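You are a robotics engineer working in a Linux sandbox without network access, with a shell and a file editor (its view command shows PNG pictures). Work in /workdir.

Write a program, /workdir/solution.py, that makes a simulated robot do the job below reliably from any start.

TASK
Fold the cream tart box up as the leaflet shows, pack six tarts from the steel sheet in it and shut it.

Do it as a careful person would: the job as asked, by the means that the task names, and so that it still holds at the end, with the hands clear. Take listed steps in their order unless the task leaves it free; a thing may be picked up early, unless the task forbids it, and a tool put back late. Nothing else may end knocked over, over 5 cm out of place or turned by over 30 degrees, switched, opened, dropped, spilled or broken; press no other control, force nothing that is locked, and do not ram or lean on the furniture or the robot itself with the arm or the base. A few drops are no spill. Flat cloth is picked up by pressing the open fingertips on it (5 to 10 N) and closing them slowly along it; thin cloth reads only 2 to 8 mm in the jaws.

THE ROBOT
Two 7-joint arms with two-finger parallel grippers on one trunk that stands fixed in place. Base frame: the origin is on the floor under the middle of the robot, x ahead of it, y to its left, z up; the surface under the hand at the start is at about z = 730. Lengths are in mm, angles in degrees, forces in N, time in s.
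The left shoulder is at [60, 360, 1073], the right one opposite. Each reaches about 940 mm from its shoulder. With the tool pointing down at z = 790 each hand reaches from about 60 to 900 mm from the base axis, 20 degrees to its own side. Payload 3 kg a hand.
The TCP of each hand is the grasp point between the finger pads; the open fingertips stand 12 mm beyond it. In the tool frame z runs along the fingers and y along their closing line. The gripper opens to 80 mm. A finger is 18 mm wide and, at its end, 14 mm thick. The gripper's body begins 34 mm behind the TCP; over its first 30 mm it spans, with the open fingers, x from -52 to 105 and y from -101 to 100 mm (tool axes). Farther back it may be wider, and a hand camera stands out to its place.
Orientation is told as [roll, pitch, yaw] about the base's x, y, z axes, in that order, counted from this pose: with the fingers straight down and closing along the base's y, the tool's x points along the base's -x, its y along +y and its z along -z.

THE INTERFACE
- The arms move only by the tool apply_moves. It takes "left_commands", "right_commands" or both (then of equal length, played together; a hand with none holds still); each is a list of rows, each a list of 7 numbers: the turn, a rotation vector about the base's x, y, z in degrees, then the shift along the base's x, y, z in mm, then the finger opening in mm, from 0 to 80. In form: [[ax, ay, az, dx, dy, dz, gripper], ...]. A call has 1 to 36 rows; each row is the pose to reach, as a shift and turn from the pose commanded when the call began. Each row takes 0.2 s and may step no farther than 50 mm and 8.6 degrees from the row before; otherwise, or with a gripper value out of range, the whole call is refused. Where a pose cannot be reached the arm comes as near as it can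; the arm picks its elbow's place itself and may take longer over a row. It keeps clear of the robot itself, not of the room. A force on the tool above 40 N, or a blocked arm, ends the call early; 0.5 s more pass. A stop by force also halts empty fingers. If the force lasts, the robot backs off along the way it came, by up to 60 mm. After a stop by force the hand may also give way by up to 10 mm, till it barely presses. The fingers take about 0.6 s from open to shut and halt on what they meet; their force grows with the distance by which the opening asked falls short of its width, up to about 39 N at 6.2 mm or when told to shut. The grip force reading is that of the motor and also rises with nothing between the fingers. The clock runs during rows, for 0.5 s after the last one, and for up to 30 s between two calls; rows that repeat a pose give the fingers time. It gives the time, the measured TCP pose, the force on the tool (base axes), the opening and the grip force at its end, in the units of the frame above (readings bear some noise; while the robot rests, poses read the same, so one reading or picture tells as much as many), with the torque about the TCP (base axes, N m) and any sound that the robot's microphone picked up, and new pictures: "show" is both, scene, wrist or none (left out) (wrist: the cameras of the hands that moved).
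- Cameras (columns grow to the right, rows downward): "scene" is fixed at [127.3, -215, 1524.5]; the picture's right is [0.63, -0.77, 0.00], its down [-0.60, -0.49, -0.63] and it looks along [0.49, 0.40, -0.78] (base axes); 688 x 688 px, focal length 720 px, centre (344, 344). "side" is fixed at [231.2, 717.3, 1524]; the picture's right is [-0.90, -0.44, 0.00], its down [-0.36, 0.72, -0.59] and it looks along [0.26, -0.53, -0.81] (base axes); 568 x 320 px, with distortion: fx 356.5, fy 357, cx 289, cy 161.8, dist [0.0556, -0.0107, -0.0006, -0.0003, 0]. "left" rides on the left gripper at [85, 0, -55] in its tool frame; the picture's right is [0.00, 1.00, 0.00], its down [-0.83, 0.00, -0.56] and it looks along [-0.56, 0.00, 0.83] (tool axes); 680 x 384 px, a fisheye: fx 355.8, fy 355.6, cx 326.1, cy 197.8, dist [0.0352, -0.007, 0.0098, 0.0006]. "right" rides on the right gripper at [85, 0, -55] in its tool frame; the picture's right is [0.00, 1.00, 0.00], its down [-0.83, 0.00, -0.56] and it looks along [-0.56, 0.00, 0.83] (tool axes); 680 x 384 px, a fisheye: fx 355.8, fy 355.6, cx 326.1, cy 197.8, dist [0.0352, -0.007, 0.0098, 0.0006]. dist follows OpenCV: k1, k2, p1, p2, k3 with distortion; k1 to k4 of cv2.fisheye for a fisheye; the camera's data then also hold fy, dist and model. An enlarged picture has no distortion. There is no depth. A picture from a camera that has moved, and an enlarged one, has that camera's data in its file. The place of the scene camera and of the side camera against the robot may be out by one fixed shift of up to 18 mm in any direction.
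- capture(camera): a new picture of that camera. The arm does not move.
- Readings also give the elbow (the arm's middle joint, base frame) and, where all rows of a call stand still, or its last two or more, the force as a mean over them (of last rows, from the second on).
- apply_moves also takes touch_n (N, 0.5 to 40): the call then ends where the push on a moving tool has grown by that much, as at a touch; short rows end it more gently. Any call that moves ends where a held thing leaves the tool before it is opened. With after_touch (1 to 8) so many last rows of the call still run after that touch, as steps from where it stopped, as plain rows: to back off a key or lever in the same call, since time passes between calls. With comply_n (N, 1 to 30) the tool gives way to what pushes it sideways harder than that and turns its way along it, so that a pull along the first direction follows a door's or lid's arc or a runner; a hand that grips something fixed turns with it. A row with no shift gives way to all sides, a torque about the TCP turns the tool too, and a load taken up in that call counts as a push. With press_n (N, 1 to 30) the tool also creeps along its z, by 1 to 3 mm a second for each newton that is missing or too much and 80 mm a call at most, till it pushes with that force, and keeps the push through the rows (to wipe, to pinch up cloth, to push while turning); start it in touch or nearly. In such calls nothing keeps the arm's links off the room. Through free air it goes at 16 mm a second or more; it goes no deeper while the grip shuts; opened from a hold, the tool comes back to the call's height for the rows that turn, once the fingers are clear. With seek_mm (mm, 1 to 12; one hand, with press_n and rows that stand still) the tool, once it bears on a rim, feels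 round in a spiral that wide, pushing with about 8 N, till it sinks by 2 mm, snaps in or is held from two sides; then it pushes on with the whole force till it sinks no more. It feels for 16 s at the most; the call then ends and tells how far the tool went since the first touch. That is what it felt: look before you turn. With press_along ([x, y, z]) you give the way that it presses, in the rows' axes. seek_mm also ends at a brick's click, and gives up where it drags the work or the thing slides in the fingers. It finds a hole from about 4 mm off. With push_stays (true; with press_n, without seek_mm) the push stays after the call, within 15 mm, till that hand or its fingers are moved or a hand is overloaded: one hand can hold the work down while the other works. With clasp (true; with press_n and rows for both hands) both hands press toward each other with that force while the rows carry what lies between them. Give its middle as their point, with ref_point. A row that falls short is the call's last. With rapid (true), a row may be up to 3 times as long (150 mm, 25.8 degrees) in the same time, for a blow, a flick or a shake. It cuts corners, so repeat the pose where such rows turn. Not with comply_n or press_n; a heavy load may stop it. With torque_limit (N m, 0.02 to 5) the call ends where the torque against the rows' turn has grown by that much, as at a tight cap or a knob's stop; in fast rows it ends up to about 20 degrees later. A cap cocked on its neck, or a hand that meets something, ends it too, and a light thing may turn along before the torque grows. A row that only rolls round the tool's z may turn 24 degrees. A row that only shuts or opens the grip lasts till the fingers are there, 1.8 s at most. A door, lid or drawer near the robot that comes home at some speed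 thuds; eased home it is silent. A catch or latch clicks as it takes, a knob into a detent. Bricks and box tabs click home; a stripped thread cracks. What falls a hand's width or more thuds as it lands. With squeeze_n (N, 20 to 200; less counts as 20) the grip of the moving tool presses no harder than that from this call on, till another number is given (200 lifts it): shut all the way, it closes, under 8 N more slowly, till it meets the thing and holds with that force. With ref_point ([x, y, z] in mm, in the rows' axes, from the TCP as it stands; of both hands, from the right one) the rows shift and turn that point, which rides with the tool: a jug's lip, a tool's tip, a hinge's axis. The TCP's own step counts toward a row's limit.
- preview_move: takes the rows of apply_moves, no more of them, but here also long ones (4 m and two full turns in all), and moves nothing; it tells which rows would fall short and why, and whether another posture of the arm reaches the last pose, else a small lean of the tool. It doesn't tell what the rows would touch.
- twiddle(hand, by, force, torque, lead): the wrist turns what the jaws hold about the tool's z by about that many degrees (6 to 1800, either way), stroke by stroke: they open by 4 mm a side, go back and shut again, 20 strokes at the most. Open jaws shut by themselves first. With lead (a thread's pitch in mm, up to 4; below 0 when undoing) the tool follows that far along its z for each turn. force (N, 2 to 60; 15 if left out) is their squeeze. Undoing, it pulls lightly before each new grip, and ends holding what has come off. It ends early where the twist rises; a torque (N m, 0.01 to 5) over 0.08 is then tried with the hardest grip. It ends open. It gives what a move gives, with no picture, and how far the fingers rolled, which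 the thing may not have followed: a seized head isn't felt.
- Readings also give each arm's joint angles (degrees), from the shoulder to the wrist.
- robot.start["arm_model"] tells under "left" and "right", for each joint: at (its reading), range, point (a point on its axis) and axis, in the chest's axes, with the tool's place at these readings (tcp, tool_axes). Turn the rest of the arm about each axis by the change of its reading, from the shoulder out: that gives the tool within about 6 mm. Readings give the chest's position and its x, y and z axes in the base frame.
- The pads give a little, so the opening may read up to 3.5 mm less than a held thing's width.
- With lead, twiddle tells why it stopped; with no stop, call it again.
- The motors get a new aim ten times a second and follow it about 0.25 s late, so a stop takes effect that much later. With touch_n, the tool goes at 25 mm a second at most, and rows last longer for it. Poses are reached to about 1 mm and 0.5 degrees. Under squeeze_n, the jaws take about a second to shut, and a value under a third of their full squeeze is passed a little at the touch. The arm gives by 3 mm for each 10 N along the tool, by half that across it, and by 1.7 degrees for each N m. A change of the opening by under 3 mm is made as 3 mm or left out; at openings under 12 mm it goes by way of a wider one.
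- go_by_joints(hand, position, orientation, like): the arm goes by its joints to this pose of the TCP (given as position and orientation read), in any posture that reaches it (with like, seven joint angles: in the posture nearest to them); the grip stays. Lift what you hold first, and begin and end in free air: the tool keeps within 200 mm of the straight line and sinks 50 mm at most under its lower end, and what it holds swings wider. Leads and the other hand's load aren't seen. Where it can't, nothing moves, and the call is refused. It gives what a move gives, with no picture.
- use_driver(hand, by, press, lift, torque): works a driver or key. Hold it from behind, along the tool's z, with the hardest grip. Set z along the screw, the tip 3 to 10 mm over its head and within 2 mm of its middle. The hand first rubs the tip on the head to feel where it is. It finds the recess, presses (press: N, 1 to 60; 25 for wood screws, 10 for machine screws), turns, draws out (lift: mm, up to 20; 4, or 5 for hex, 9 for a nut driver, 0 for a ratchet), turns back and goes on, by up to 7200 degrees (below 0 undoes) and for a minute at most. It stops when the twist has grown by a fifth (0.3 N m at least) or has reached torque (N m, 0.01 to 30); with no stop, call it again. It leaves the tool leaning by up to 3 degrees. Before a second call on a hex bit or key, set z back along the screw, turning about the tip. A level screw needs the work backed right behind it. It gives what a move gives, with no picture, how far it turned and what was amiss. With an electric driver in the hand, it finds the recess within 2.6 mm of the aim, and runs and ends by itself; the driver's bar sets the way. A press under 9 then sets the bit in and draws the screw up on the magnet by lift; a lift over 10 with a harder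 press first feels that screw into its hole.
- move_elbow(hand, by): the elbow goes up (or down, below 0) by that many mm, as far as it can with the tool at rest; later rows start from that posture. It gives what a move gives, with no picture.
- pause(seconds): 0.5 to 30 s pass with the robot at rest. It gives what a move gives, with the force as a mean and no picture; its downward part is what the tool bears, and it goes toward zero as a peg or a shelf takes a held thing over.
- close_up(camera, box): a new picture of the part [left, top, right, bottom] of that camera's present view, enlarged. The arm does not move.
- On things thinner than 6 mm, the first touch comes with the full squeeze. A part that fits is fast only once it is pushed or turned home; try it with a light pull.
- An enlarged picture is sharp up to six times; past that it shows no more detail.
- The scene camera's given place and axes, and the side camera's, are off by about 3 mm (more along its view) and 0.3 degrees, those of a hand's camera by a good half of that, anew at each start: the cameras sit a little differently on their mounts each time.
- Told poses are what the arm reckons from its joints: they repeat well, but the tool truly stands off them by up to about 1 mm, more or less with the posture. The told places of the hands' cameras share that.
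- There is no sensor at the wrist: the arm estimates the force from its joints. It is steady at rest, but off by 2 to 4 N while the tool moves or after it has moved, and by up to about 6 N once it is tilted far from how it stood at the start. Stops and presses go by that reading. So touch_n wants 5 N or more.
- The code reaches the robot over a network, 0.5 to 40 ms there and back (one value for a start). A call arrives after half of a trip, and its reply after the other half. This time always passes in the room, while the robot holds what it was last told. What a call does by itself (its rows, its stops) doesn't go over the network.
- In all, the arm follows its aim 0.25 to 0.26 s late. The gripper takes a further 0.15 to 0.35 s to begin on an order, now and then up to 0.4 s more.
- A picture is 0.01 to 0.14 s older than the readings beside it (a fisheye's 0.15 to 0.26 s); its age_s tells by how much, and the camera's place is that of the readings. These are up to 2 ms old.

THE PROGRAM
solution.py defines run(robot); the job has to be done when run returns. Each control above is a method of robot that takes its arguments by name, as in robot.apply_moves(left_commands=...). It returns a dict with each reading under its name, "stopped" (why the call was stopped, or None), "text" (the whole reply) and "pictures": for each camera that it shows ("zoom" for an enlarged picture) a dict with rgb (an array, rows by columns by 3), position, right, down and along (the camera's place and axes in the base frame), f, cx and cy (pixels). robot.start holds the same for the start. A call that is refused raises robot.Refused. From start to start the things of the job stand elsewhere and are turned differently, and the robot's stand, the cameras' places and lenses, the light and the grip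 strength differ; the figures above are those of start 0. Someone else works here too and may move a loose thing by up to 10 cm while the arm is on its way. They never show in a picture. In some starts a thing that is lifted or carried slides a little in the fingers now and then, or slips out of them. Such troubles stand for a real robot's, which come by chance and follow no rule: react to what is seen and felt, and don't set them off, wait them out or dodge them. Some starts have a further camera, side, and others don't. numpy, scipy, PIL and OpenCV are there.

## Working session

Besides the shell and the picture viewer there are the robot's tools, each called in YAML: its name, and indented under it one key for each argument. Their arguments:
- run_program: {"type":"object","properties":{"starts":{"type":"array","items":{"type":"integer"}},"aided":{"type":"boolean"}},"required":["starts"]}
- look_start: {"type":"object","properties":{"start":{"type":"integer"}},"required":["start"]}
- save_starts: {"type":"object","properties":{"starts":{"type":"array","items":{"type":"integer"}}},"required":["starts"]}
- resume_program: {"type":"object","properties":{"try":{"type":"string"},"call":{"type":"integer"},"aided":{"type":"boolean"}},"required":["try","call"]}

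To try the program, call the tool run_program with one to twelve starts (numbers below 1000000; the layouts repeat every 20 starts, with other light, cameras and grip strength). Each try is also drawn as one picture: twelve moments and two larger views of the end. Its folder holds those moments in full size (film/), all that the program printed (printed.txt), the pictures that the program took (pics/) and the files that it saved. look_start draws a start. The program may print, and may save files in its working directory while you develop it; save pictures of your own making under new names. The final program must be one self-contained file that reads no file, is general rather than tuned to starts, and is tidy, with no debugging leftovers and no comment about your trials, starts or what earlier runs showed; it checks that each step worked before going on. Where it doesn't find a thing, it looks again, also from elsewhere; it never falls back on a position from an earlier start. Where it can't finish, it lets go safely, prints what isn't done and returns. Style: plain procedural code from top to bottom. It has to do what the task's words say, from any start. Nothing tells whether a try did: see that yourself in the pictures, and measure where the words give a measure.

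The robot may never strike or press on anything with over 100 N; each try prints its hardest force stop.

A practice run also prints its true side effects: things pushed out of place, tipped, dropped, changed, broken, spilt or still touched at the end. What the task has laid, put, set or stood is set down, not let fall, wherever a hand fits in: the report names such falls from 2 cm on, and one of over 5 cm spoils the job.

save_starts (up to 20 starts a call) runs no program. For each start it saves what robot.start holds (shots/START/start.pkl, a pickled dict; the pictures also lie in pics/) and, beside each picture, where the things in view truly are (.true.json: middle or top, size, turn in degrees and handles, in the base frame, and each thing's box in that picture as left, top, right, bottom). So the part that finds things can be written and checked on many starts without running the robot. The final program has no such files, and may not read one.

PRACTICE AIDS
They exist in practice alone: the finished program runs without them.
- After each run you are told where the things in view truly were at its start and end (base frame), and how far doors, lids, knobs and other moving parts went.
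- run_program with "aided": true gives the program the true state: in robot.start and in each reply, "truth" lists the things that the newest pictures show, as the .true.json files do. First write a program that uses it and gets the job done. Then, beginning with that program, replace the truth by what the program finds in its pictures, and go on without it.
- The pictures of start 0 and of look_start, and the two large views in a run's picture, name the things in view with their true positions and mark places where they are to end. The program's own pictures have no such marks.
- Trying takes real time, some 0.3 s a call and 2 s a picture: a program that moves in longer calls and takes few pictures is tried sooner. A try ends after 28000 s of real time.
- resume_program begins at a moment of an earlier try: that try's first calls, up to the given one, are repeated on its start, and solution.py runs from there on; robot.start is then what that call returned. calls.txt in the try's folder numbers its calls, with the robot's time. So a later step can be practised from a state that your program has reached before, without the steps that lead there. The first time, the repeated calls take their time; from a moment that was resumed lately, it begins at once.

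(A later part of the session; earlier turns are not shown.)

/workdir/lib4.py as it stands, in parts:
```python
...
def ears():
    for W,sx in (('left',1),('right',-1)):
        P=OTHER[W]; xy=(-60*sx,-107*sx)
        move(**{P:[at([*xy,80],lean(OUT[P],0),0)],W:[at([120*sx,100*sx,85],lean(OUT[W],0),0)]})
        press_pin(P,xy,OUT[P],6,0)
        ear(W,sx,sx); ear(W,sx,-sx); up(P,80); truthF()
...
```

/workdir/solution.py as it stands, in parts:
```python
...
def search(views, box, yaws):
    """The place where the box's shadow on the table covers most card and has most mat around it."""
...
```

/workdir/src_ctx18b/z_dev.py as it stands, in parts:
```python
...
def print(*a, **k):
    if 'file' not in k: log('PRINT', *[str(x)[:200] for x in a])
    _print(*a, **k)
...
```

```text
Trouble: stopped in row 15 (left hand): the force on the tool passed its limit at 40 N (the readings are from after the stop); the commanded pose is now the measured one
The box is folded, packed and shut.

start 183: the program ran to its end; ended at 512 s after 271 calls; force stops 0; side effects: none; picture: runs/143_start183/film.png
truly, at the start (base frame, mm): cream tart box middle [471.0, 222.0, 731.0], turned -12.0 degrees; tart middle [473.0, -105.0, 744.0], turned -87.0 degrees; cream tart box inside top [472.0, 224.0, 733.0], turned -12.0 degrees; tart middle [327.0, -112.0, 744.0], turned 13.0 degrees; tart middle [400.0, -108.0, 744.0], turned -37.0 degrees; tart middle [323.0, -38.0, 744.0], turned 38.0 degrees; tart middle [396.0, -35.0, 744.0], turned -12.0 degrees; tart middle [469.0, -31.0, 744.0], turned -62.0 degrees; leaflet middle [774.0, 265.0, 863.0], turned -81.0 degrees; cream tart box right back ear middle [603.0, 295.0, 731.0], turned to 0.0 degrees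 (shut 90.0, open 0.0); cream tart box right side middle [583.0, 199.0, 731.0], turned to 0.0 degrees (shut 90.0, open 0.0); cream tart box back wall middle [492.0, 319.0, 731.0], turned to -0.0 degrees (shut 90.0, open 0.0); cream tart box right lid wing middle [613.0, 393.0, 731.0], turned to 0.0 degrees (shut 90.0, open 0.0); cream tart box right front ear middle [562.0, 99.0, 731.0], turned to -0.0 degrees (shut 90.0, open 0.0); cream tart box lid middle [511.0, 411.0, 731.0], turned to 0.0 degrees (shut 90.0, open 0.0); cream tart box front wall middle [451.0, 125.0, 731.0], turned to -0.0 degrees (shut 90.0, open 0.0)
truly, at the end (base frame, mm): cream tart box middle [369.0, 291.0, 732.0], turned 10.0 degrees; tart middle [473.0, -105.0, 744.0], turned -87.0 degrees; cream tart box inside top [369.0, 293.0, 733.0], turned 10.0 degrees; tart middle [327.0, -112.0, 744.0], turned 13.0 degrees; tart middle [400.0, -108.0, 744.0], turned -37.0 degrees; tart middle [323.0, -38.0, 744.0], turned 38.0 degrees; tart middle [396.0, -35.0, 744.0], turned -12.0 degrees; tart middle [469.0, -31.0, 744.0], turned -62.0 degrees; cream tart box wall top middle [382.0, 219.0, 777.0], turned to 86.8 degrees (shut 90.0, open 0.0); cream tart box inner wall middle [381.0, 223.0, 755.0], turned to 92.2 degrees (shut 90.0, open 0.0); cream tart box front wall middle [383.0, 216.0, 754.0], turned to 89.4 degrees (shut 90.0, open 0.0); cream tart box left front ear middle [320.0, 208.0, 754.0], turned to 89.6 degrees (shut 90.0, open 0.0); cream tart box right front ear middle [444.0, 230.0, 754.0], turned to 89.6 degrees (shut 90.0, open 0.0); cream tart box right back ear middle [421.0, 376.0, 754.0], turned to 87.7 degrees (shut 90.0, open 0.0); cream tart box lid middle [335.0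, 482.0, 731.0], turned to -0.0 degrees (shut 90.0, open 0.0); cream tart box left side middle [279.0, 275.0, 754.0], turned to 89.6 degrees (shut 90.0, open 0.0)
truly, parts that move: cream tart box right back ear turns from 90 (shut) to 0 (open) degrees: 0 at the start, -26.8 to 148.9 on the way, 87.7 at the end; cream tart box right side turns from 90 (shut) to 0 (open) degrees: 0 at the start, 0 to 145.6 on the way, 89.1 at the end; cream tart box back wall turns from 90 (shut) to 0 (open) degrees: -0 at the start, -0.1 to 0.6 on the way, -0 at the end; cream tart box right lid wing turns from 90 (shut) to 0 (open) degrees: 0 at the start, 0 to 0.2 on the way, 0.2 at the end; cream tart box right front ear turns from 90 (shut) to 0 (open) degrees: -0 at the start, -26.9 to 151.5 on the way, 89.6 at the end; cream tart box lid turns from 90 (shut) to 0 (open) degrees: 0 at the start, 0 to 0.2 on the way, -0 at the end; cream tart box front wall turns from 90 (shut) to 0 (open) degrees: -0 at the start, -0 to 90.6 on the way, 89.4 at the end; cream tart box left lid wing turns from 90 (shut) to 0 (open) degrees: 0 at the start, 0 to 0.2 on the way, 0.2 at the end
The box is folded, packed and shut.

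start 185: the program ran to its end; ended at 756 s after 412 calls; force stops 2, the hardest at 42 N; side effects: none; picture: runs/143_start185/film.png
truly, at the start (base frame, mm): cream tart box middle [412.0, 174.0, 731.0], turned -2.0 degrees; tart middle [553.0, -94.0, 744.0], turned -74.0 degrees; cream tart box inside top [412.0, 176.0, 733.0], turned -2.0 degrees; tart middle [409.0, -72.0, 744.0], turned 26.0 degrees; tart middle [397.0, -145.0, 744.0], turned 1.0 degrees; tart middle [470.0, -156.0, 744.0], turned -49.0 degrees; tart middle [481.0, -83.0, 744.0], turned -24.0 degrees; tart middle [542.0, -167.0, 744.0], turned -99.0 degrees; leaflet middle [703.0, 292.0, 863.0], turned -96.0 degrees; cream tart box right back ear middle [528.0, 270.0, 731.0], turned to 0.0 degrees (shut 90.0, open 0.0); cream tart box right side middle [526.0, 171.0, 731.0], turned to 0.0 degrees (shut 90.0, open 0.0); cream tart box right lid wing middle [521.0, 367.0, 731.0], turned to 0.0 degrees (shut 90.0, open 0.0); cream tart box back wall middle [415.0, 274.0, 731.0], turned to -0.0 degrees (shut 90.0, open 0.0); cream tart box right front ear middle [522.0, 69.0, 731.0], turned to -0.0 degrees (shut 90.0, open 0.0); basket middle [455.0, -375.0, 748.0], turned -90.0 degrees; cream tart box lid middle [417.0, 368.0, 731.0], turned to 0.0 degrees (shut 90.0, open 0.0)
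truly, at the end (base frame, mm): cream tart box middle [377.0, 280.0, 732.0], turned 11.0 degrees; tart middle [553.0, -94.0, 744.0], turned -74.0 degrees; cream tart box inside top [377.0, 281.0, 734.0], turned 11.0 degrees; tart middle [409.0, -72.0, 744.0], turned 26.0 degrees; tart middle [397.0, -145.0, 744.0], turned 1.0 degrees; tart middle [470.0, -156.0, 744.0], turned -49.0 degrees; tart middle [481.0, -83.0, 744.0], turned -24.0 degrees; tart middle [542.0, -167.0, 744.0], turned -99.0 degrees; cream tart box wall top middle [391.0, 207.0, 777.0], turned to 83.1 degrees (shut 90.0, open 0.0); cream tart box inner wall middle [391.0, 211.0, 755.0], turned to 95.9 degrees (shut 90.0, open 0.0); cream tart box front wall middle [392.0, 204.0, 754.0], turned to 89.4 degrees (shut 90.0, open 0.0); cream tart box left front ear middle [329.0, 195.0, 755.0], turned to 89.6 degrees (shut 90.0, open 0.0); cream tart box right front ear middle [454.0, 220.0, 755.0], turned to 89.6 degrees (shut 90.0, open 0.0); cream tart box left side middle [287.0, 262.0, 755.0], turned to 88.9 degrees (shut 90.0, open 0.0); cream tart box right back ear middle [428.0, 367.0, 756.0], turned to 82.5 degrees (shut 90.0, open 0.0); cream tart box lid middle [341.0, 470.0, 731.0], turned to 1.7 degrees (shut 90.0, open 0.0)
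truly, parts that move: cream tart box right back ear turns from 90 (shut) to 0 (open) degrees: 0 at the start, -27.9 to 142.3 on the way, 82.5 at the end; cream tart box right side turns from 90 (shut) to 0 (open) degrees: 0 at the start, 0 to 146.3 on the way, 88.9 at the end; cream tart box right lid wing turns from 90 (shut) to 0 (open) degrees: 0 at the start, 0 to 0.3 on the way, 0.3 at the end; cream tart box back wall turns from 90 (shut) to 0 (open) degrees: -0 at the start, -3.5 to 2 on the way, -2.1 at the end; cream tart box right front ear turns from 90 (shut) to 0 (open) degrees: -0 at the start, -27.9 to 151.7 on the way, 89.6 at the end; cream tart box lid turns from 90 (shut) to 0 (open) degrees: 0 at the start, 0 to 2.7 on the way, 1.7 at the end; cream tart box lid flap turns from 90 (shut) to 0 (open) degrees: 0 at the start, 0 to 0.8 on the way, 0.7 at the end; cream tart box left lid wing turns from 90 (shut) to 0 (open) degrees: 0 at the start, 0 to 0.4 on the way, 0.4 at the end
Trouble: the arms have too little room here
Trouble: stopped in row 15 (left hand): the force on the tool passed its limit at 42 N (the readings are from after the stop); the commanded pose is now the measured one
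Trouble: stopped in row 16 (left hand): the force on the tool passed its limit at 42 N (the readings are from after the stop); the commanded pose is now the measured one
The box is folded, packed and shut.

start 186: the program ran to its end; ended at 639 s after 335 calls; force stops 2, the hardest at 43 N; side effects: none; picture: runs/143_start186/film.png
truly, at the start (base frame, mm): cream tart box middle [495.0, 252.0, 731.0], turned 2.0 degrees; tart middle [569.0, -103.0, 744.0], turned -48.0 degrees; cream tart box inside top [495.0, 253.0, 733.0], turned 2.0 degrees; tart middle [506.0, -19.0, 744.0], turned 27.0 degrees; tart middle [579.0, -29.0, 744.0], turned -23.0 degrees; tart middle [651.0, -39.0, 744.0], turned -73.0 degrees; tart middle [496.0, -93.0, 744.0], turned 2.0 degrees; tart middle [641.0, -113.0, 744.0], turned -98.0 degrees; cream tart box back wall middle [491.0, 351.0, 731.0], turned to -0.0 degrees (shut 90.0, open 0.0); cream tart box left side middle [380.0, 247.0, 731.0], turned to 0.0 degrees (shut 90.0, open 0.0); cream tart box left back ear middle [377.0, 346.0, 731.0], turned to 0.0 degrees (shut 90.0, open 0.0); cream tart box front wall middle [498.0, 152.0, 731.0], turned to -0.0 degrees (shut 90.0, open 0.0); cream tart box right side middle [609.0, 256.0, 731.0], turned to 0.0 degrees (shut 90.0, open 0.0); cream tart box right back ear middle [605.0, 354.0, 731.0], turned to 0.0 degrees (shut 90.0, open 0.0); cream tart box wall top middle [499.0, 126.0, 731.0], turned to -0.0 degrees (shut 90.0, open 0.0); cream tart box lid middle [488.0, 445.0, 731.0], turned to 0.0 degrees (shut 90.0, open 0.0)
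truly, at the end (base frame, mm): cream tart box middle [432.0, 248.0, 732.0], turned 8.0 degrees; tart middle [569.0, -103.0, 744.0], turned -48.0 degrees; cream tart box inside top [432.0, 250.0, 734.0], turned 8.0 degrees; tart middle [506.0, -19.0, 744.0], turned 27.0 degrees; tart middle [579.0, -29.0, 744.0], turned -23.0 degrees; tart middle [651.0, -39.0, 744.0], turned -73.0 degrees; tart middle [496.0, -93.0, 744.0], turned 2.0 degrees; tart middle [641.0, -113.0, 744.0], turned -98.0 degrees; cream tart box wall top middle [442.0, 175.0, 777.0], turned to 88.1 degrees (shut 90.0, open 0.0); cream tart box inner wall middle [442.0, 179.0, 755.0], turned to 90.9 degrees (shut 90.0, open 0.0); cream tart box left front ear middle [380.0, 167.0, 754.0], turned to 89.6 degrees (shut 90.0, open 0.0); cream tart box front wall middle [443.0, 172.0, 754.0], turned to 89.3 degrees (shut 90.0, open 0.0); cream tart box left side middle [342.0, 236.0, 755.0], turned to 89.6 degrees (shut 90.0, open 0.0); cream tart box left back ear middle [357.0, 309.0, 755.0], turned to 95.2 degrees (shut 90.0, open 0.0); cream tart box lid middle [407.0, 439.0, 731.0], turned to 1.8 degrees (shut 90.0, open 0.0); cream tart box lid flap middle [395.0, 528.0, 732.0], turned to 0.6 degrees (shut 90.0, open 0.0)
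truly, parts that move: cream tart box back wall turns from 90 (shut) to 0 (open) degrees: -0 at the start, -3.5 to 1 on the way, -2.1 at the end; cream tart box left side turns from 90 (shut) to 0 (open) degrees: 0 at the start, -0.1 to 146.5 on the way, 89.6 at the end; cream tart box left back ear turns from 90 (shut) to 0 (open) degrees: 0 at the start, -27.9 to 160.7 on the way, 95.2 at the end; cream tart box front wall turns from 90 (shut) to 0 (open) degrees: -0 at the start, -0 to 90.6 on the way, 89.3 at the end; cream tart box right side turns from 90 (shut) to 0 (open) degrees: 0 at the start, 0 to 146 on the way, 89.4 at the end; cream tart box right back ear turns from 90 (shut) to 0 (open) degrees: 0 at the start, -27.9 to 141.6 on the way, 82.3 at the end; cream tart box wall top turns from 90 (shut) to 0 (open) degrees: -0 at the start, -0.1 to 97.7 on the way, 88.1 at the end; cream tart box lid turns from 90 (shut) to 0 (open) degrees: 0 at the start, -0.1 to 2.7 on the way, 1.8 at the end
Trouble: stopped in row 17 (left hand): the force on the tool passed its limit at 42 N (the readings are from after the stop); the commanded pose is now the measured one
Trouble: stopped in row 8 (right hand): the force on the tool passed its limit at 43 N (the readings are from after the stop); the commanded pose is now the measured one
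The box is folded, packed and shut.

start 188: the program ran to its end; ended at 754 s after 405 calls; force stops 1, the hardest at 41 N; side effects: none; picture: runs/143_start188/film.png
truly, at the start (base frame, mm): cream tart box middle [452.0, 268.0, 731.0], turned 6.0 degrees; tart middle [440.0, -108.0, 744.0], turned 159.0 degrees; cream tart box inside top [452.0, 270.0, 733.0], turned 6.0 degrees; tart middle [374.0, -27.0, 744.0], turned 84.0 degrees; tart middle [447.0, -34.0, 744.0], turned 134.0 degrees; tart middle [367.0, -100.0, 744.0], turned 109.0 degrees; tart middle [512.0, -115.0, 744.0], turned -151.0 degrees; tart middle [520.0, -41.0, 744.0], turned -176.0 degrees; cream tart box front wall middle [463.0, 170.0, 731.0], turned to -0.0 degrees (shut 90.0, open 0.0); cream tart box wall top middle [466.0, 144.0, 731.0], turned to -0.0 degrees (shut 90.0, open 0.0); cream tart box right side middle [565.0, 281.0, 731.0], turned to 0.0 degrees (shut 90.0, open 0.0); basket middle [505.0, -325.0, 748.0], turned -90.0 degrees; cream tart box right front ear middle [576.0, 180.0, 731.0], turned to -0.0 degrees (shut 90.0, open 0.0); cream tart box inner wall middle [468.0, 119.0, 731.0], turned to 0.0 degrees (shut 90.0, open 0.0); cream tart box back wall middle [441.0, 367.0, 731.0], turned to -0.0 degrees (shut 90.0, open 0.0); cream tart box left side middle [338.0, 256.0, 731.0], turned to 0.0 degrees (shut 90.0, open 0.0)
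truly, at the end (base frame, mm): cream tart box middle [411.0, 298.0, 732.0], turned 3.0 degrees; tart middle [440.0, -108.0, 744.0], turned 159.0 degrees; cream tart box inside top [411.0, 299.0, 734.0], turned 3.0 degrees; tart middle [374.0, -27.0, 744.0], turned 84.0 degrees; tart middle [447.0, -34.0, 744.0], turned 134.0 degrees; tart middle [367.0, -100.0, 744.0], turned 109.0 degrees; tart middle [512.0, -115.0, 744.0], turned -151.0 degrees; tart middle [520.0, -41.0, 744.0], turned -176.0 degrees; cream tart box wall top middle [415.0, 224.0, 777.0], turned to 86.8 degrees (shut 90.0, open 0.0); cream tart box inner wall middle [415.0, 228.0, 755.0], turned to 92.3 degrees (shut 90.0, open 0.0); cream tart box front wall middle [415.0, 221.0, 754.0], turned to 89.3 degrees (shut 90.0, open 0.0); cream tart box left front ear middle [352.0, 220.0, 754.0], turned to 89.6 degrees (shut 90.0, open 0.0); cream tart box right front ear middle [478.0, 228.0, 754.0], turned to 89.6 degrees (shut 90.0, open 0.0); cream tart box lid middle [399.0, 490.0, 732.0], turned to 1.8 degrees (shut 90.0, open 0.0); cream tart box left side middle [319.0, 292.0, 755.0], turned to 89.6 degrees (shut 90.0, open 0.0); cream tart box right back ear middle [473.0, 378.0, 756.0], turned to 81.8 degrees (shut 90.0, open 0.0)
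truly, parts that move: cream tart box front wall turns from 90 (shut) to 0 (open) degrees: -0 at the start, -0.3 to 90.6 on the way, 89.3 at the end; cream tart box wall top turns from 90 (shut) to 0 (open) degrees: -0 at the start, -0.1 to 97.5 on the way, 86.8 at the end; cream tart box right side turns from 90 (shut) to 0 (open) degrees: 0 at the start, 0 to 145.7 on the way, 89.1 at the end; cream tart box right front ear turns from 90 (shut) to 0 (open) degrees: -0 at the start, -27 to 150.4 on the way, 89.6 at the end; cream tart box inner wall turns from 90 (shut) to 0 (open) degrees: 0 at the start, -1.5 to 108.6 on the way, 92.3 at the end; cream tart box back wall turns from 90 (shut) to 0 (open) degrees: -0 at the start, -3.8 to 1.2 on the way, -1.8 at the end; cream tart box left side turns from 90 (shut) to 0 (open) degrees: 0 at the start, -0.1 to 146.4 on the way, 89.6 at the end; cream tart box lid turns from 90 (shut) to 0 (open) degrees: 0 at the start, 0 to 2.9 on the way, 1.8 at the end
Trouble: stopped in row 17 (left hand): the force on the tool passed its limit at 41 N (the readings are from after the stop); the commanded pose is now the measured one
The box is folded, packed and shut.

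start 192: the program ran to its end; ended at 585 s after 314 calls; force stops 1, the hardest at 41 N; side effects: none; picture: runs/143_start192/film.png
truly, at the start (base frame, mm): cream tart box middle [513.0, 264.0, 731.0], turned -26.0 degrees; tart middle [373.0, -170.0, 744.0], turned -158.0 degrees; cream tart box inside top [514.0, 265.0, 733.0], turned -26.0 degrees; tart middle [299.0, -166.0, 744.0], turned 177.0 degrees; tart middle [377.0, -97.0, 744.0], turned -108.0 degrees; tart middle [381.0, -24.0, 744.0], turned -58.0 degrees; tart middle [307.0, -20.0, 744.0], turned -83.0 degrees; tart middle [303.0, -93.0, 744.0], turned -133.0 degrees; cream tart box front wall middle [469.0, 174.0, 731.0], turned to -0.0 degrees (shut 90.0, open 0.0); basket middle [455.0, -325.0, 748.0], turned -90.0 degrees; cream tart box wall top middle [458.0, 151.0, 731.0], turned to -0.0 degrees (shut 90.0, open 0.0); cream tart box inner wall middle [447.0, 128.0, 731.0], turned to 0.0 degrees (shut 90.0, open 0.0); cream tart box right front ear middle [571.0, 122.0, 731.0], turned to -0.0 degrees (shut 90.0, open 0.0); cream tart box right side middle [616.0, 214.0, 731.0], turned to 0.0 degrees (shut 90.0, open 0.0); cream tart box left front ear middle [366.0, 222.0, 731.0], turned to -0.0 degrees (shut 90.0, open 0.0); cream tart box left side middle [410.0, 314.0, 731.0], turned to 0.0 degrees (shut 90.0, open 0.0)
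truly, at the end (base frame, mm): cream tart box middle [358.0, 303.0, 732.0], turned 11.0 degrees; tart middle [373.0, -170.0, 744.0], turned -158.0 degrees; cream tart box inside top [358.0, 305.0, 734.0], turned 11.0 degrees; tart middle [299.0, -166.0, 744.0], turned 177.0 degrees; tart middle [377.0, -97.0, 744.0], turned -108.0 degrees; tart middle [381.0, -24.0, 744.0], turned -58.0 degrees; tart middle [307.0, -20.0, 744.0], turned -83.0 degrees; tart middle [303.0, -93.0, 744.0], turned -133.0 degrees; cream tart box wall top middle [372.0, 230.0, 777.0], turned to 82.8 degrees (shut 90.0, open 0.0); cream tart box inner wall middle [371.0, 235.0, 755.0], turned to 96.2 degrees (shut 90.0, open 0.0); cream tart box front wall middle [373.0, 228.0, 754.0], turned to 89.4 degrees (shut 90.0, open 0.0); cream tart box right front ear middle [434.0, 243.0, 755.0], turned to 89.6 degrees (shut 90.0, open 0.0); cream tart box left front ear middle [310.0, 219.0, 755.0], turned to 89.6 degrees (shut 90.0, open 0.0); cream tart box right back ear middle [410.0, 391.0, 756.0], turned to 82.4 degrees (shut 90.0, open 0.0); cream tart box right lid wing middle [425.0, 515.0, 732.0], turned to 0.5 degrees (shut 90.0, open 0.0); cream tart box lid middle [323.0, 493.0, 732.0], turned to 1.7 degrees (shut 90.0, open 0.0)
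truly, parts that move: cream tart box front wall turns from 90 (shut) to 0 (open) degrees: -0 at the start, -0 to 90.6 on the way, 89.4 at the end; cream tart box wall top turns from 90 (shut) to 0 (open) degrees: -0 at the start, -0.1 to 97.5 on the way, 82.8 at the end; cream tart box inner wall turns from 90 (shut) to 0 (open) degrees: 0 at the start, 0 to 108.8 on the way, 96.2 at the end; cream tart box right front ear turns from 90 (shut) to 0 (open) degrees: -0 at the start, -25.2 to 151.3 on the way, 89.6 at the end; cream tart box right side turns from 90 (shut) to 0 (open) degrees: 0 at the start, 0 to 145 on the way, 88.9 at the end; cream tart box left front ear turns from 90 (shut) to 0 (open) degrees: -0 at the start, -27.5 to 146.6 on the way, 89.6 at the end; cream tart box left side turns from 90 (shut) to 0 (open) degrees: 0 at the start, -0.1 to 145.8 on the way, 88.9 at the end; cream tart box left back ear turns from 90 (shut) to 0 (open) degrees: 0 at the start, -27.4 to 151.3 on the way, 89.4 at the end
Trouble: stopped in row 16 (left hand): the force on the tool passed its limit at 41 N (the readings are from after the stop); the commanded pose is now the measured one
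The box is folded, packed and shut.

start 193: the program ran to its end; ended at 1016 s after 566 calls; force stops 2, the hardest at 40 N; side effects: none; picture: runs/143_start193/film.png
truly, at the start (base frame, mm): cream tart box middle [538.0, 154.0, 731.0], turned 34.0 degrees; tart middle [364.0, -165.0, 744.0], turned 94.0 degrees; cream tart box inside top [537.0, 155.0, 733.0], turned 34.0 degrees; tart middle [432.0, -192.0, 744.0], turned 144.0 degrees; tart middle [391.0, -96.0, 744.0], turned 69.0 degrees; tart middle [500.0, -218.0, 744.0], turned -166.0 degrees; tart middle [527.0, -149.0, 744.0], turned 169.0 degrees; tart middle [459.0, -123.0, 744.0], turned 119.0 degrees; steel sheet middle [446.0, -157.0, 734.0], turned -111.0 degrees; cream tart box front wall middle [594.0, 72.0, 731.0], turned to -0.0 degrees (shut 90.0, open 0.0); basket middle [455.0, -425.0, 748.0], turned -90.0 degrees; cream tart box right side middle [632.0, 218.0, 731.0], turned to 0.0 degrees (shut 90.0, open 0.0); cream tart box back wall middle [482.0, 236.0, 731.0], turned to -0.0 degrees (shut 90.0, open 0.0); cream tart box wall top middle [609.0, 50.0, 731.0], turned to -0.0 degrees (shut 90.0, open 0.0); cream tart box left side middle [444.0, 89.0, 731.0], turned to 0.0 degrees (shut 90.0, open 0.0); cream tart box right front ear middle [690.0, 134.0, 731.0], turned to -0.0 degrees (shut 90.0, open 0.0)
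truly, at the end (base frame, mm): cream tart box middle [494.0, 209.0, 731.0], turned 7.0 degrees; tart middle [364.0, -165.0, 744.0], turned 94.0 degrees; cream tart box inside top [494.0, 211.0, 733.0], turned 7.0 degrees; tart middle [432.0, -192.0, 744.0], turned 144.0 degrees; tart middle [391.0, -96.0, 744.0], turned 69.0 degrees; tart middle [500.0, -218.0, 744.0], turned -166.0 degrees; tart middle [527.0, -149.0, 744.0], turned 169.0 degrees; tart middle [459.0, -123.0, 744.0], turned 119.0 degrees; cream tart box left front ear middle [438.0, 126.0, 757.0], turned to 84.2 degrees (shut 90.0, open 0.0); cream tart box right front ear middle [569.0, 141.0, 758.0], turned to 82.8 degrees (shut 90.0, open 0.0); cream tart box left side middle [401.0, 198.0, 754.0], turned to 84.7 degrees (shut 90.0, open 0.0); cream tart box inner wall middle [511.0, 66.0, 750.0], turned to 0.1 degrees (shut 90.0, open 0.0); cream tart box lid middle [472.0, 401.0, 732.0], turned to 0.0 degrees (shut 90.0, open 0.0); cream tart box front wall middle [505.0, 110.0, 732.0], turned to 0.6 degrees (shut 90.0, open 0.0); cream tart box wall top middle [508.0, 86.0, 734.0], turned to 38.1 degrees (shut 90.0, open 0.0); cream tart box right back ear middle [555.0, 293.0, 757.0], turned to 82.6 degrees (shut 90.0, open 0.0)
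truly, parts that move: cream tart box front wall turns from 90 (shut) to 0 (open) degrees: -0 at the start, -0.2 to 10.7 on the way, 0.6 at the end; cream tart box right side turns from 90 (shut) to 0 (open) degrees: 0 at the start, 0 to 145.4 on the way, 81.4 at the end; cream tart box back wall turns from 90 (shut) to 0 (open) degrees: -0 at the start, -0.1 to 2.4 on the way, -0 at the end; cream tart box wall top turns from 90 (shut) to 0 (open) degrees: -0 at the start, -0 to 59.5 on the way, 38.1 at the end; cream tart box left side turns from 90 (shut) to 0 (open) degrees: 0 at the start, -0.1 to 148.8 on the way, 84.7 at the end; cream tart box right front ear turns from 90 (shut) to 0 (open) degrees: -0 at the start, -26.1 to 142.9 on the way, 82.8 at the end; cream tart box right lid wing turns from 90 (shut) to 0 (open) degrees: 0 at the start, 0 to 0.3 on the way, 0.3 at the end; cream tart box lid flap turns from 90 (shut) to 0 (open) degrees: 0 at the start, 0 to 0.2 on the way, 0.2 at the end
Stopped: the front wall is not locked
Not done: front wall, left wing

start 194: the program ran to its end; ended at 631 s after 327 calls; force stops 1, the hardest at 40 N; side effects: none; picture: runs/143_start194/film.png
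truly, at the start (base frame, mm): cream tart box middle [545.0, 260.0, 731.0], turned -30.0 degrees; tart middle [717.0, -31.0, 744.0], turned 174.0 degrees; cream tart box inside top [546.0, 262.0, 733.0], turned -30.0 degrees; tart middle [646.0, -11.0, 744.0], turned 124.0 degrees; tart middle [626.0, -83.0, 744.0], turned 149.0 degrees; tart middle [696.0, -103.0, 744.0], turned -161.0 degrees; tart middle [576.0, 9.0, 744.0], turned 74.0 degrees; tart middle [556.0, -63.0, 744.0], turned 99.0 degrees; cream tart box back wall middle [595.0, 346.0, 731.0], turned to -0.0 degrees (shut 90.0, open 0.0); cream tart box right back ear middle [693.0, 289.0, 731.0], turned to 0.0 degrees (shut 90.0, open 0.0); cream tart box right side middle [644.0, 204.0, 731.0], turned to 0.0 degrees (shut 90.0, open 0.0); cream tart box left back ear middle [495.0, 403.0, 731.0], turned to 0.0 degrees (shut 90.0, open 0.0); cream tart box lid middle [641.0, 428.0, 731.0], turned to 0.0 degrees (shut 90.0, open 0.0); cream tart box left side middle [446.0, 317.0, 731.0], turned to 0.0 degrees (shut 90.0, open 0.0); cream tart box front wall middle [496.0, 174.0, 731.0], turned to -0.0 degrees (shut 90.0, open 0.0); basket middle [605.0, -325.0, 748.0], turned -90.0 degrees
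truly, at the end (base frame, mm): cream tart box middle [445.0, 260.0, 732.0], turned 1.0 degrees; tart middle [716.0, -36.0, 744.0], turned 178.0 degrees; cream tart box inside top [445.0, 261.0, 734.0], turned 1.0 degrees; tart middle [645.0, -20.0, 744.0], turned 127.0 degrees; tart middle [629.0, -92.0, 744.0], turned 152.0 degrees; tart middle [700.0, -108.0, 744.0], turned -157.0 degrees; tart middle [574.0, -4.0, 744.0], turned 77.0 degrees; tart middle [558.0, -76.0, 744.0], turned 102.0 degrees; cream tart box wall top middle [447.0, 186.0, 777.0], turned to 86.8 degrees (shut 90.0, open 0.0); cream tart box inner wall middle [447.0, 190.0, 755.0], turned to 92.3 degrees (shut 90.0, open 0.0); cream tart box front wall middle [447.0, 183.0, 754.0], turned to 89.3 degrees (shut 90.0, open 0.0); cream tart box left front ear middle [384.0, 184.0, 754.0], turned to 89.6 degrees (shut 90.0, open 0.0); cream tart box right front ear middle [510.0, 188.0, 754.0], turned to 89.6 degrees (shut 90.0, open 0.0); cream tart box left side middle [353.0, 257.0, 755.0], turned to 89.1 degrees (shut 90.0, open 0.0); cream tart box right side middle [537.0, 262.0, 755.0], turned to 89.1 degrees (shut 90.0, open 0.0); cream tart box lid middle [440.0, 453.0, 731.0], turned to 1.9 degrees (shut 90.0, open 0.0)
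truly, parts that move: cream tart box back wall turns from 90 (shut) to 0 (open) degrees: -0 at the start, -3.9 to 1 on the way, -2.1 at the end; cream tart box right back ear turns from 90 (shut) to 0 (open) degrees: 0 at the start, -23.7 to 142.4 on the way, 82.7 at the end; cream tart box right side turns from 90 (shut) to 0 (open) degrees: 0 at the start, 0 to 144.5 on the way, 89.1 at the end; cream tart box left back ear turns from 90 (shut) to 0 (open) degrees: 0 at the start, -27.9 to 144.7 on the way, 84.9 at the end; cream tart box lid turns from 90 (shut) to 0 (open) degrees: 0 at the start, -0.2 to 3 on the way, 1.9 at the end; cream tart box left side turns from 90 (shut) to 0 (open) degrees: 0 at the start, -0.1 to 146.3 on the way, 89.1 at the end; cream tart box front wall turns from 90 (shut) to 0 (open) degrees: -0 at the start, -0.1 to 90.6 on the way, 89.3 at the end; cream tart box left lid wing turns from 90 (shut) to 0 (open) degrees: 0 at the start, 0 to 0.1 on the way, 0.1 at the end
Trouble: stopped in row 17 (left hand): the force on the tool passed its limit at 40 N (the readings are from after the stop); the commanded pose is now the measured one
The box is folded, packed and shut.

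start 195: the program ran to its end; ended at 619 s after 319 calls; force stops 1, the hardest at 41 N; side effects: none; picture: runs/143_start195/film.png
truly, at the start (base frame, mm): cream tart box middle [402.0, 233.0, 731.0], turned -4.0 degrees; tart middle [309.0, -163.0, 744.0], turned 114.0 degrees; cream tart box inside top [402.0, 235.0, 733.0], turned -4.0 degrees; tart middle [382.0, -164.0, 744.0], turned 164.0 degrees; tart middle [457.0, -92.0, 744.0], turned -171.0 degrees; tart middle [384.0, -90.0, 744.0], turned 139.0 degrees; tart middle [311.0, -89.0, 744.0], turned 89.0 degrees; tart middle [455.0, -166.0, 744.0], turned -146.0 degrees; leaflet middle [726.0, 234.0, 863.0], turned -95.0 degrees; cream tart box right side middle [516.0, 225.0, 731.0], turned to 0.0 degrees (shut 90.0, open 0.0); cream tart box right front ear middle [508.0, 123.0, 731.0], turned to -0.0 degrees (shut 90.0, open 0.0); cream tart box right back ear middle [522.0, 323.0, 731.0], turned to 0.0 degrees (shut 90.0, open 0.0); basket middle [455.0, -375.0, 748.0], turned -90.0 degrees; cream tart box front wall middle [395.0, 134.0, 731.0], turned to -0.0 degrees (shut 90.0, open 0.0); cream tart box wall top middle [393.0, 108.0, 731.0], turned to -0.0 degrees (shut 90.0, open 0.0); cream tart box inner wall middle [391.0, 83.0, 731.0], turned to 0.0 degrees (shut 90.0, open 0.0)
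truly, at the end (base frame, mm): cream tart box middle [419.0, 255.0, 733.0], turned 8.0 degrees; tart middle [309.0, -163.0, 744.0], turned 114.0 degrees; cream tart box inside top [418.0, 256.0, 734.0], turned 8.0 degrees; tart middle [382.0, -164.0, 744.0], turned 164.0 degrees; tart middle [457.0, -92.0, 744.0], turned -171.0 degrees; tart middle [384.0, -90.0, 744.0], turned 139.0 degrees; tart middle [311.0, -89.0, 744.0], turned 89.0 degrees; tart middle [455.0, -166.0, 744.0], turned -146.0 degrees; cream tart box wall top middle [429.0, 181.0, 777.0], turned to 86.4 degrees (shut 90.0, open 0.0); cream tart box inner wall middle [428.0, 185.0, 755.0], turned to 92.7 degrees (shut 90.0, open 0.0); cream tart box left front ear middle [366.0, 173.0, 754.0], turned to 89.6 degrees (shut 90.0, open 0.0); cream tart box front wall middle [429.0, 178.0, 754.0], turned to 89.3 degrees (shut 90.0, open 0.0); cream tart box left side middle [328.0, 242.0, 755.0], turned to 89.1 degrees (shut 90.0, open 0.0); cream tart box right front ear middle [492.0, 190.0, 755.0], turned to 89.6 degrees (shut 90.0, open 0.0); cream tart box lid middle [392.0, 446.0, 732.0], turned to 1.8 degrees (shut 90.0, open 0.0); cream tart box left back ear middle [343.0, 318.0, 756.0], turned to 89.9 degrees (shut 90.0, open 0.0)
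truly, parts that move: cream tart box right side turns from 90 (shut) to 0 (open) degrees: 0 at the start, 0 to 145.7 on the way, 89.1 at the end; cream tart box right front ear turns from 90 (shut) to 0 (open) degrees: -0 at the start, -27.2 to 148.7 on the way, 89.6 at the end; cream tart box right back ear turns from 90 (shut) to 0 (open) degrees: 0 at the start, -27.1 to 142.4 on the way, 82.4 at the end; cream tart box front wall turns from 90 (shut) to 0 (open) degrees: -0 at the start, -0.1 to 90.6 on the way, 89.3 at the end; cream tart box wall top turns from 90 (shut) to 0 (open) degrees: -0 at the start, -0.2 to 97.4 on the way, 86.4 at the end; cream tart box inner wall turns from 90 (shut) to 0 (open) degrees: 0 at the start, 0 to 109.3 on the way, 92.7 at the end; cream tart box right lid wing turns from 90 (shut) to 0 (open) degrees: 0 at the start, 0 to 0.4 on the way, 0.4 at the end; cream tart box lid turns from 90 (shut) to 0 (open) degrees: 0 at the start, 0 to 2.8 on the way, 1.8 at the end
Trouble: stopped in row 17 (left hand): the force on the tool passed its limit at 41 N (the readings are from after the stop); the commanded pose is now the measured one
The box is folded, packed and shut.

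start 199: the program ran to its end; ended at 510 s after 275 calls; force stops 0; side effects: none; picture: runs/143_start199/film.png
truly, at the start (base frame, mm): cream tart box middle [542.0, 249.0, 731.0], turned 26.0 degrees; tart middle [640.0, -107.0, 744.0], turned 172.0 degrees; cream tart box inside top [542.0, 251.0, 733.0], turned 26.0 degrees; tart middle [559.0, -43.0, 744.0], turned 97.0 degrees; tart middle [713.0, -98.0, 744.0], turned -138.0 degrees; tart middle [631.0, -34.0, 744.0], turned 147.0 degrees; tart middle [703.0, -25.0, 744.0], turned -163.0 degrees; tart middle [568.0, -117.0, 744.0], turned 122.0 degrees; cream tart box right side middle [645.0, 299.0, 731.0], turned to 0.0 degrees (shut 90.0, open 0.0); cream tart box right back ear middle [602.0, 388.0, 731.0], turned to 0.0 degrees (shut 90.0, open 0.0); cream tart box right front ear middle [689.0, 208.0, 731.0], turned to -0.0 degrees (shut 90.0, open 0.0); cream tart box back wall middle [499.0, 338.0, 731.0], turned to -0.0 degrees (shut 90.0, open 0.0); cream tart box front wall middle [586.0, 160.0, 731.0], turned to -0.0 degrees (shut 90.0, open 0.0); basket middle [605.0, -325.0, 748.0], turned -90.0 degrees; cream tart box wall top middle [597.0, 137.0, 731.0], turned to -0.0 degrees (shut 90.0, open 0.0); steel sheet middle [636.0, -71.0, 734.0], turned -83.0 degrees
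truly, at the end (base frame, mm): cream tart box middle [466.0, 198.0, 733.0], turned 9.0 degrees; tart middle [640.0, -107.0, 744.0], turned 172.0 degrees; cream tart box inside top [466.0, 200.0, 734.0], turned 9.0 degrees; tart middle [559.0, -43.0, 744.0], turned 97.0 degrees; tart middle [713.0, -98.0, 744.0], turned -138.0 degrees; tart middle [631.0, -34.0, 744.0], turned 147.0 degrees; tart middle [703.0, -25.0, 744.0], turned -163.0 degrees; tart middle [568.0, -117.0, 744.0], turned 122.0 degrees; cream tart box wall top middle [478.0, 125.0, 777.0], turned to 84.2 degrees (shut 90.0, open 0.0); cream tart box inner wall middle [477.0, 129.0, 755.0], turned to 94.9 degrees (shut 90.0, open 0.0); cream tart box left front ear middle [415.0, 116.0, 755.0], turned to 89.6 degrees (shut 90.0, open 0.0); cream tart box left side middle [376.0, 184.0, 755.0], turned to 89.0 degrees (shut 90.0, open 0.0); cream tart box front wall middle [478.0, 122.0, 754.0], turned to 89.4 degrees (shut 90.0, open 0.0); cream tart box left back ear middle [390.0, 259.0, 757.0], turned to 91.8 degrees (shut 90.0, open 0.0); cream tart box right front ear middle [540.0, 135.0, 755.0], turned to 89.6 degrees (shut 90.0, open 0.0); cream tart box lid flap middle [424.0, 478.0, 732.0], turned to 0.8 degrees (shut 90.0, open 0.0)
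truly, parts that move: cream tart box right side turns from 90 (shut) to 0 (open) degrees: 0 at the start, 0 to 145 on the way, 88.9 at the end; cream tart box right back ear turns from 90 (shut) to 0 (open) degrees: 0 at the start, -25.1 to 142.2 on the way, 82.5 at the end; cream tart box right front ear turns from 90 (shut) to 0 (open) degrees: -0 at the start, -25.2 to 152.9 on the way, 89.6 at the end; cream tart box back wall turns from 90 (shut) to 0 (open) degrees: -0 at the start, -20.4 to 0.8 on the way, -3.6 at the end; cream tart box front wall turns from 90 (shut) to 0 (open) degrees: -0 at the start, -0 to 90.6 on the way, 89.4 at the end; cream tart box wall top turns from 90 (shut) to 0 (open) degrees: -0 at the start, -0.2 to 97.6 on the way, 84.2 at the end; cream tart box lid turns from 90 (shut) to 0 (open) degrees: -0 at the start, -0.1 to 3.7 on the way, 2.8 at the end; cream tart box right lid wing turns from 90 (shut) to 0 (open) degrees: 0 at the start, 0 to 0.3 on the way, 0.2 at the end
The box is folded, packed and shut.
```

```bash
cd /workdir; cp old/solution_run134.py solution.py; for d in runs/143_*; do echo $d; python3 - $d <<'E'
import sys,json,re
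d=sys.argv[1]
print('  ',' '.join('%s=%.0f/%.0f'%(''.join(w[0] for w in j['name'].split()),j['true'],j['side']) for j in map(json.loads,open(d+'/ears.jsonl'))))
L=open(d+'/log.txt').read().splitlines(); i=[k for k,l in enumerate(L) if 'STEP 7' in l]
if i: print('   front',[(re.search(r'fw=(\d+)',l.split('|')[0]) or '--')[1] for l in L[i[0]:] if 'located' in l])
for l in L:
    if 'PRINT' in l and 'folded, packed' not in l: print('  ',l[:120])
E
done
```

```text
runs/143_start179
   rbe=85/86 lbe=82/79 rfe=82/84 lfe=90/87
   front ['89', '89']
    120   247 PRINT Trouble: stopped in row 15 (left hand): the force on the tool passed its limit at 42 N (the readings ar
runs/143_start180
   rbe=35/83 rbe=80/78 lbe=31/82 lbe=87/86 rfe=43/85 rfe=84/80 lfe=60/88 lfe=84/83
   front ['89', '89']
runs/143_start181
   rbe=92/87 lbe=88/88 rfe=84/82 lfe=92/88
   front ['89', '89']
    148   312 PRINT Trouble: stopped in row 13 (left hand): the force on the tool passed its limit at 40 N (the readings ar
    179   363 PRINT Trouble: stopped in row 15 (left hand): the force on the tool passed its limit at 40 N (the readings ar
runs/143_start183
   rbe=86/78 lbe=88/87 rfe=82/86 lfe=90/87
   front ['89', '89']
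runs/143_start185
   rbe=92/88 lbe=83/80 rfe=85/80 lfe=90/88
   front ['52', '89', '89']
    148   317 PRINT Trouble: the arms have too little room here
    214   426 PRINT Trouble: stopped in row 15 (left hand): the force on the tool passed its limit at 42 N (the readings ar
    231   454 PRINT Trouble: stopped in row 16 (left hand): the force on the tool passed its limit at 42 N (the readings ar
runs/143_start186
   rbe=96/87 lbe=82/80 rfe=86/80 lfe=87/88
   front ['38', '89', '89']
    163   343 PRINT Trouble: stopped in row 17 (left hand): the force on the tool passed its limit at 42 N (the readings ar
    287   563 PRINT Trouble: stopped in row 8 (right hand): the force on the tool passed its limit at 43 N (the readings ar
runs/143_start188
   rbe=95/87 lbe=82/80 rfe=85/80 lfe=89/92
   front ['-', '-', '89', '89']
    179   368 PRINT Trouble: stopped in row 17 (left hand): the force on the tool passed its limit at 41 N (the readings ar
runs/143_start192
   rbe=90/87 lbe=82/80 rfe=86/79 lfe=90/92
   front ['89', '89']
    152   308 PRINT Trouble: stopped in row 16 (left hand): the force on the tool passed its limit at 41 N (the readings ar
runs/143_start193
   rbe=52/89 rbe=89/89 lbe=73/87 lbe=83/79 rfe=61/89 rfe=84/84 lfe=41/85 lfe=84/82
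   front ['16', '17', '16', '17', '17', '16', '17', '16']
    566  1016 PRINT Stopped: the front wall is not locked
    566  1016 PRINT Not done: front wall, left wing
runs/143_start194
   rbe=85/80 lbe=83/79 rfe=86/80 lfe=91/87
   front ['89', '89']
    161   347 PRINT Trouble: stopped in row 17 (left hand): the force on the tool passed its limit at 40 N (the readings ar
runs/143_start195
   rbe=90/88 lbe=82/80 rfe=87/79 lfe=88/88
   front ['89', '89']
    165   356 PRINT Trouble: stopped in row 17 (left hand): the force on the tool passed its limit at 41 N (the readings ar
runs/143_start199
   rbe=92/88 lbe=35/87 lbe=83/80 rfe=87/78 lfe=90/87
   front ['89', '89']
```

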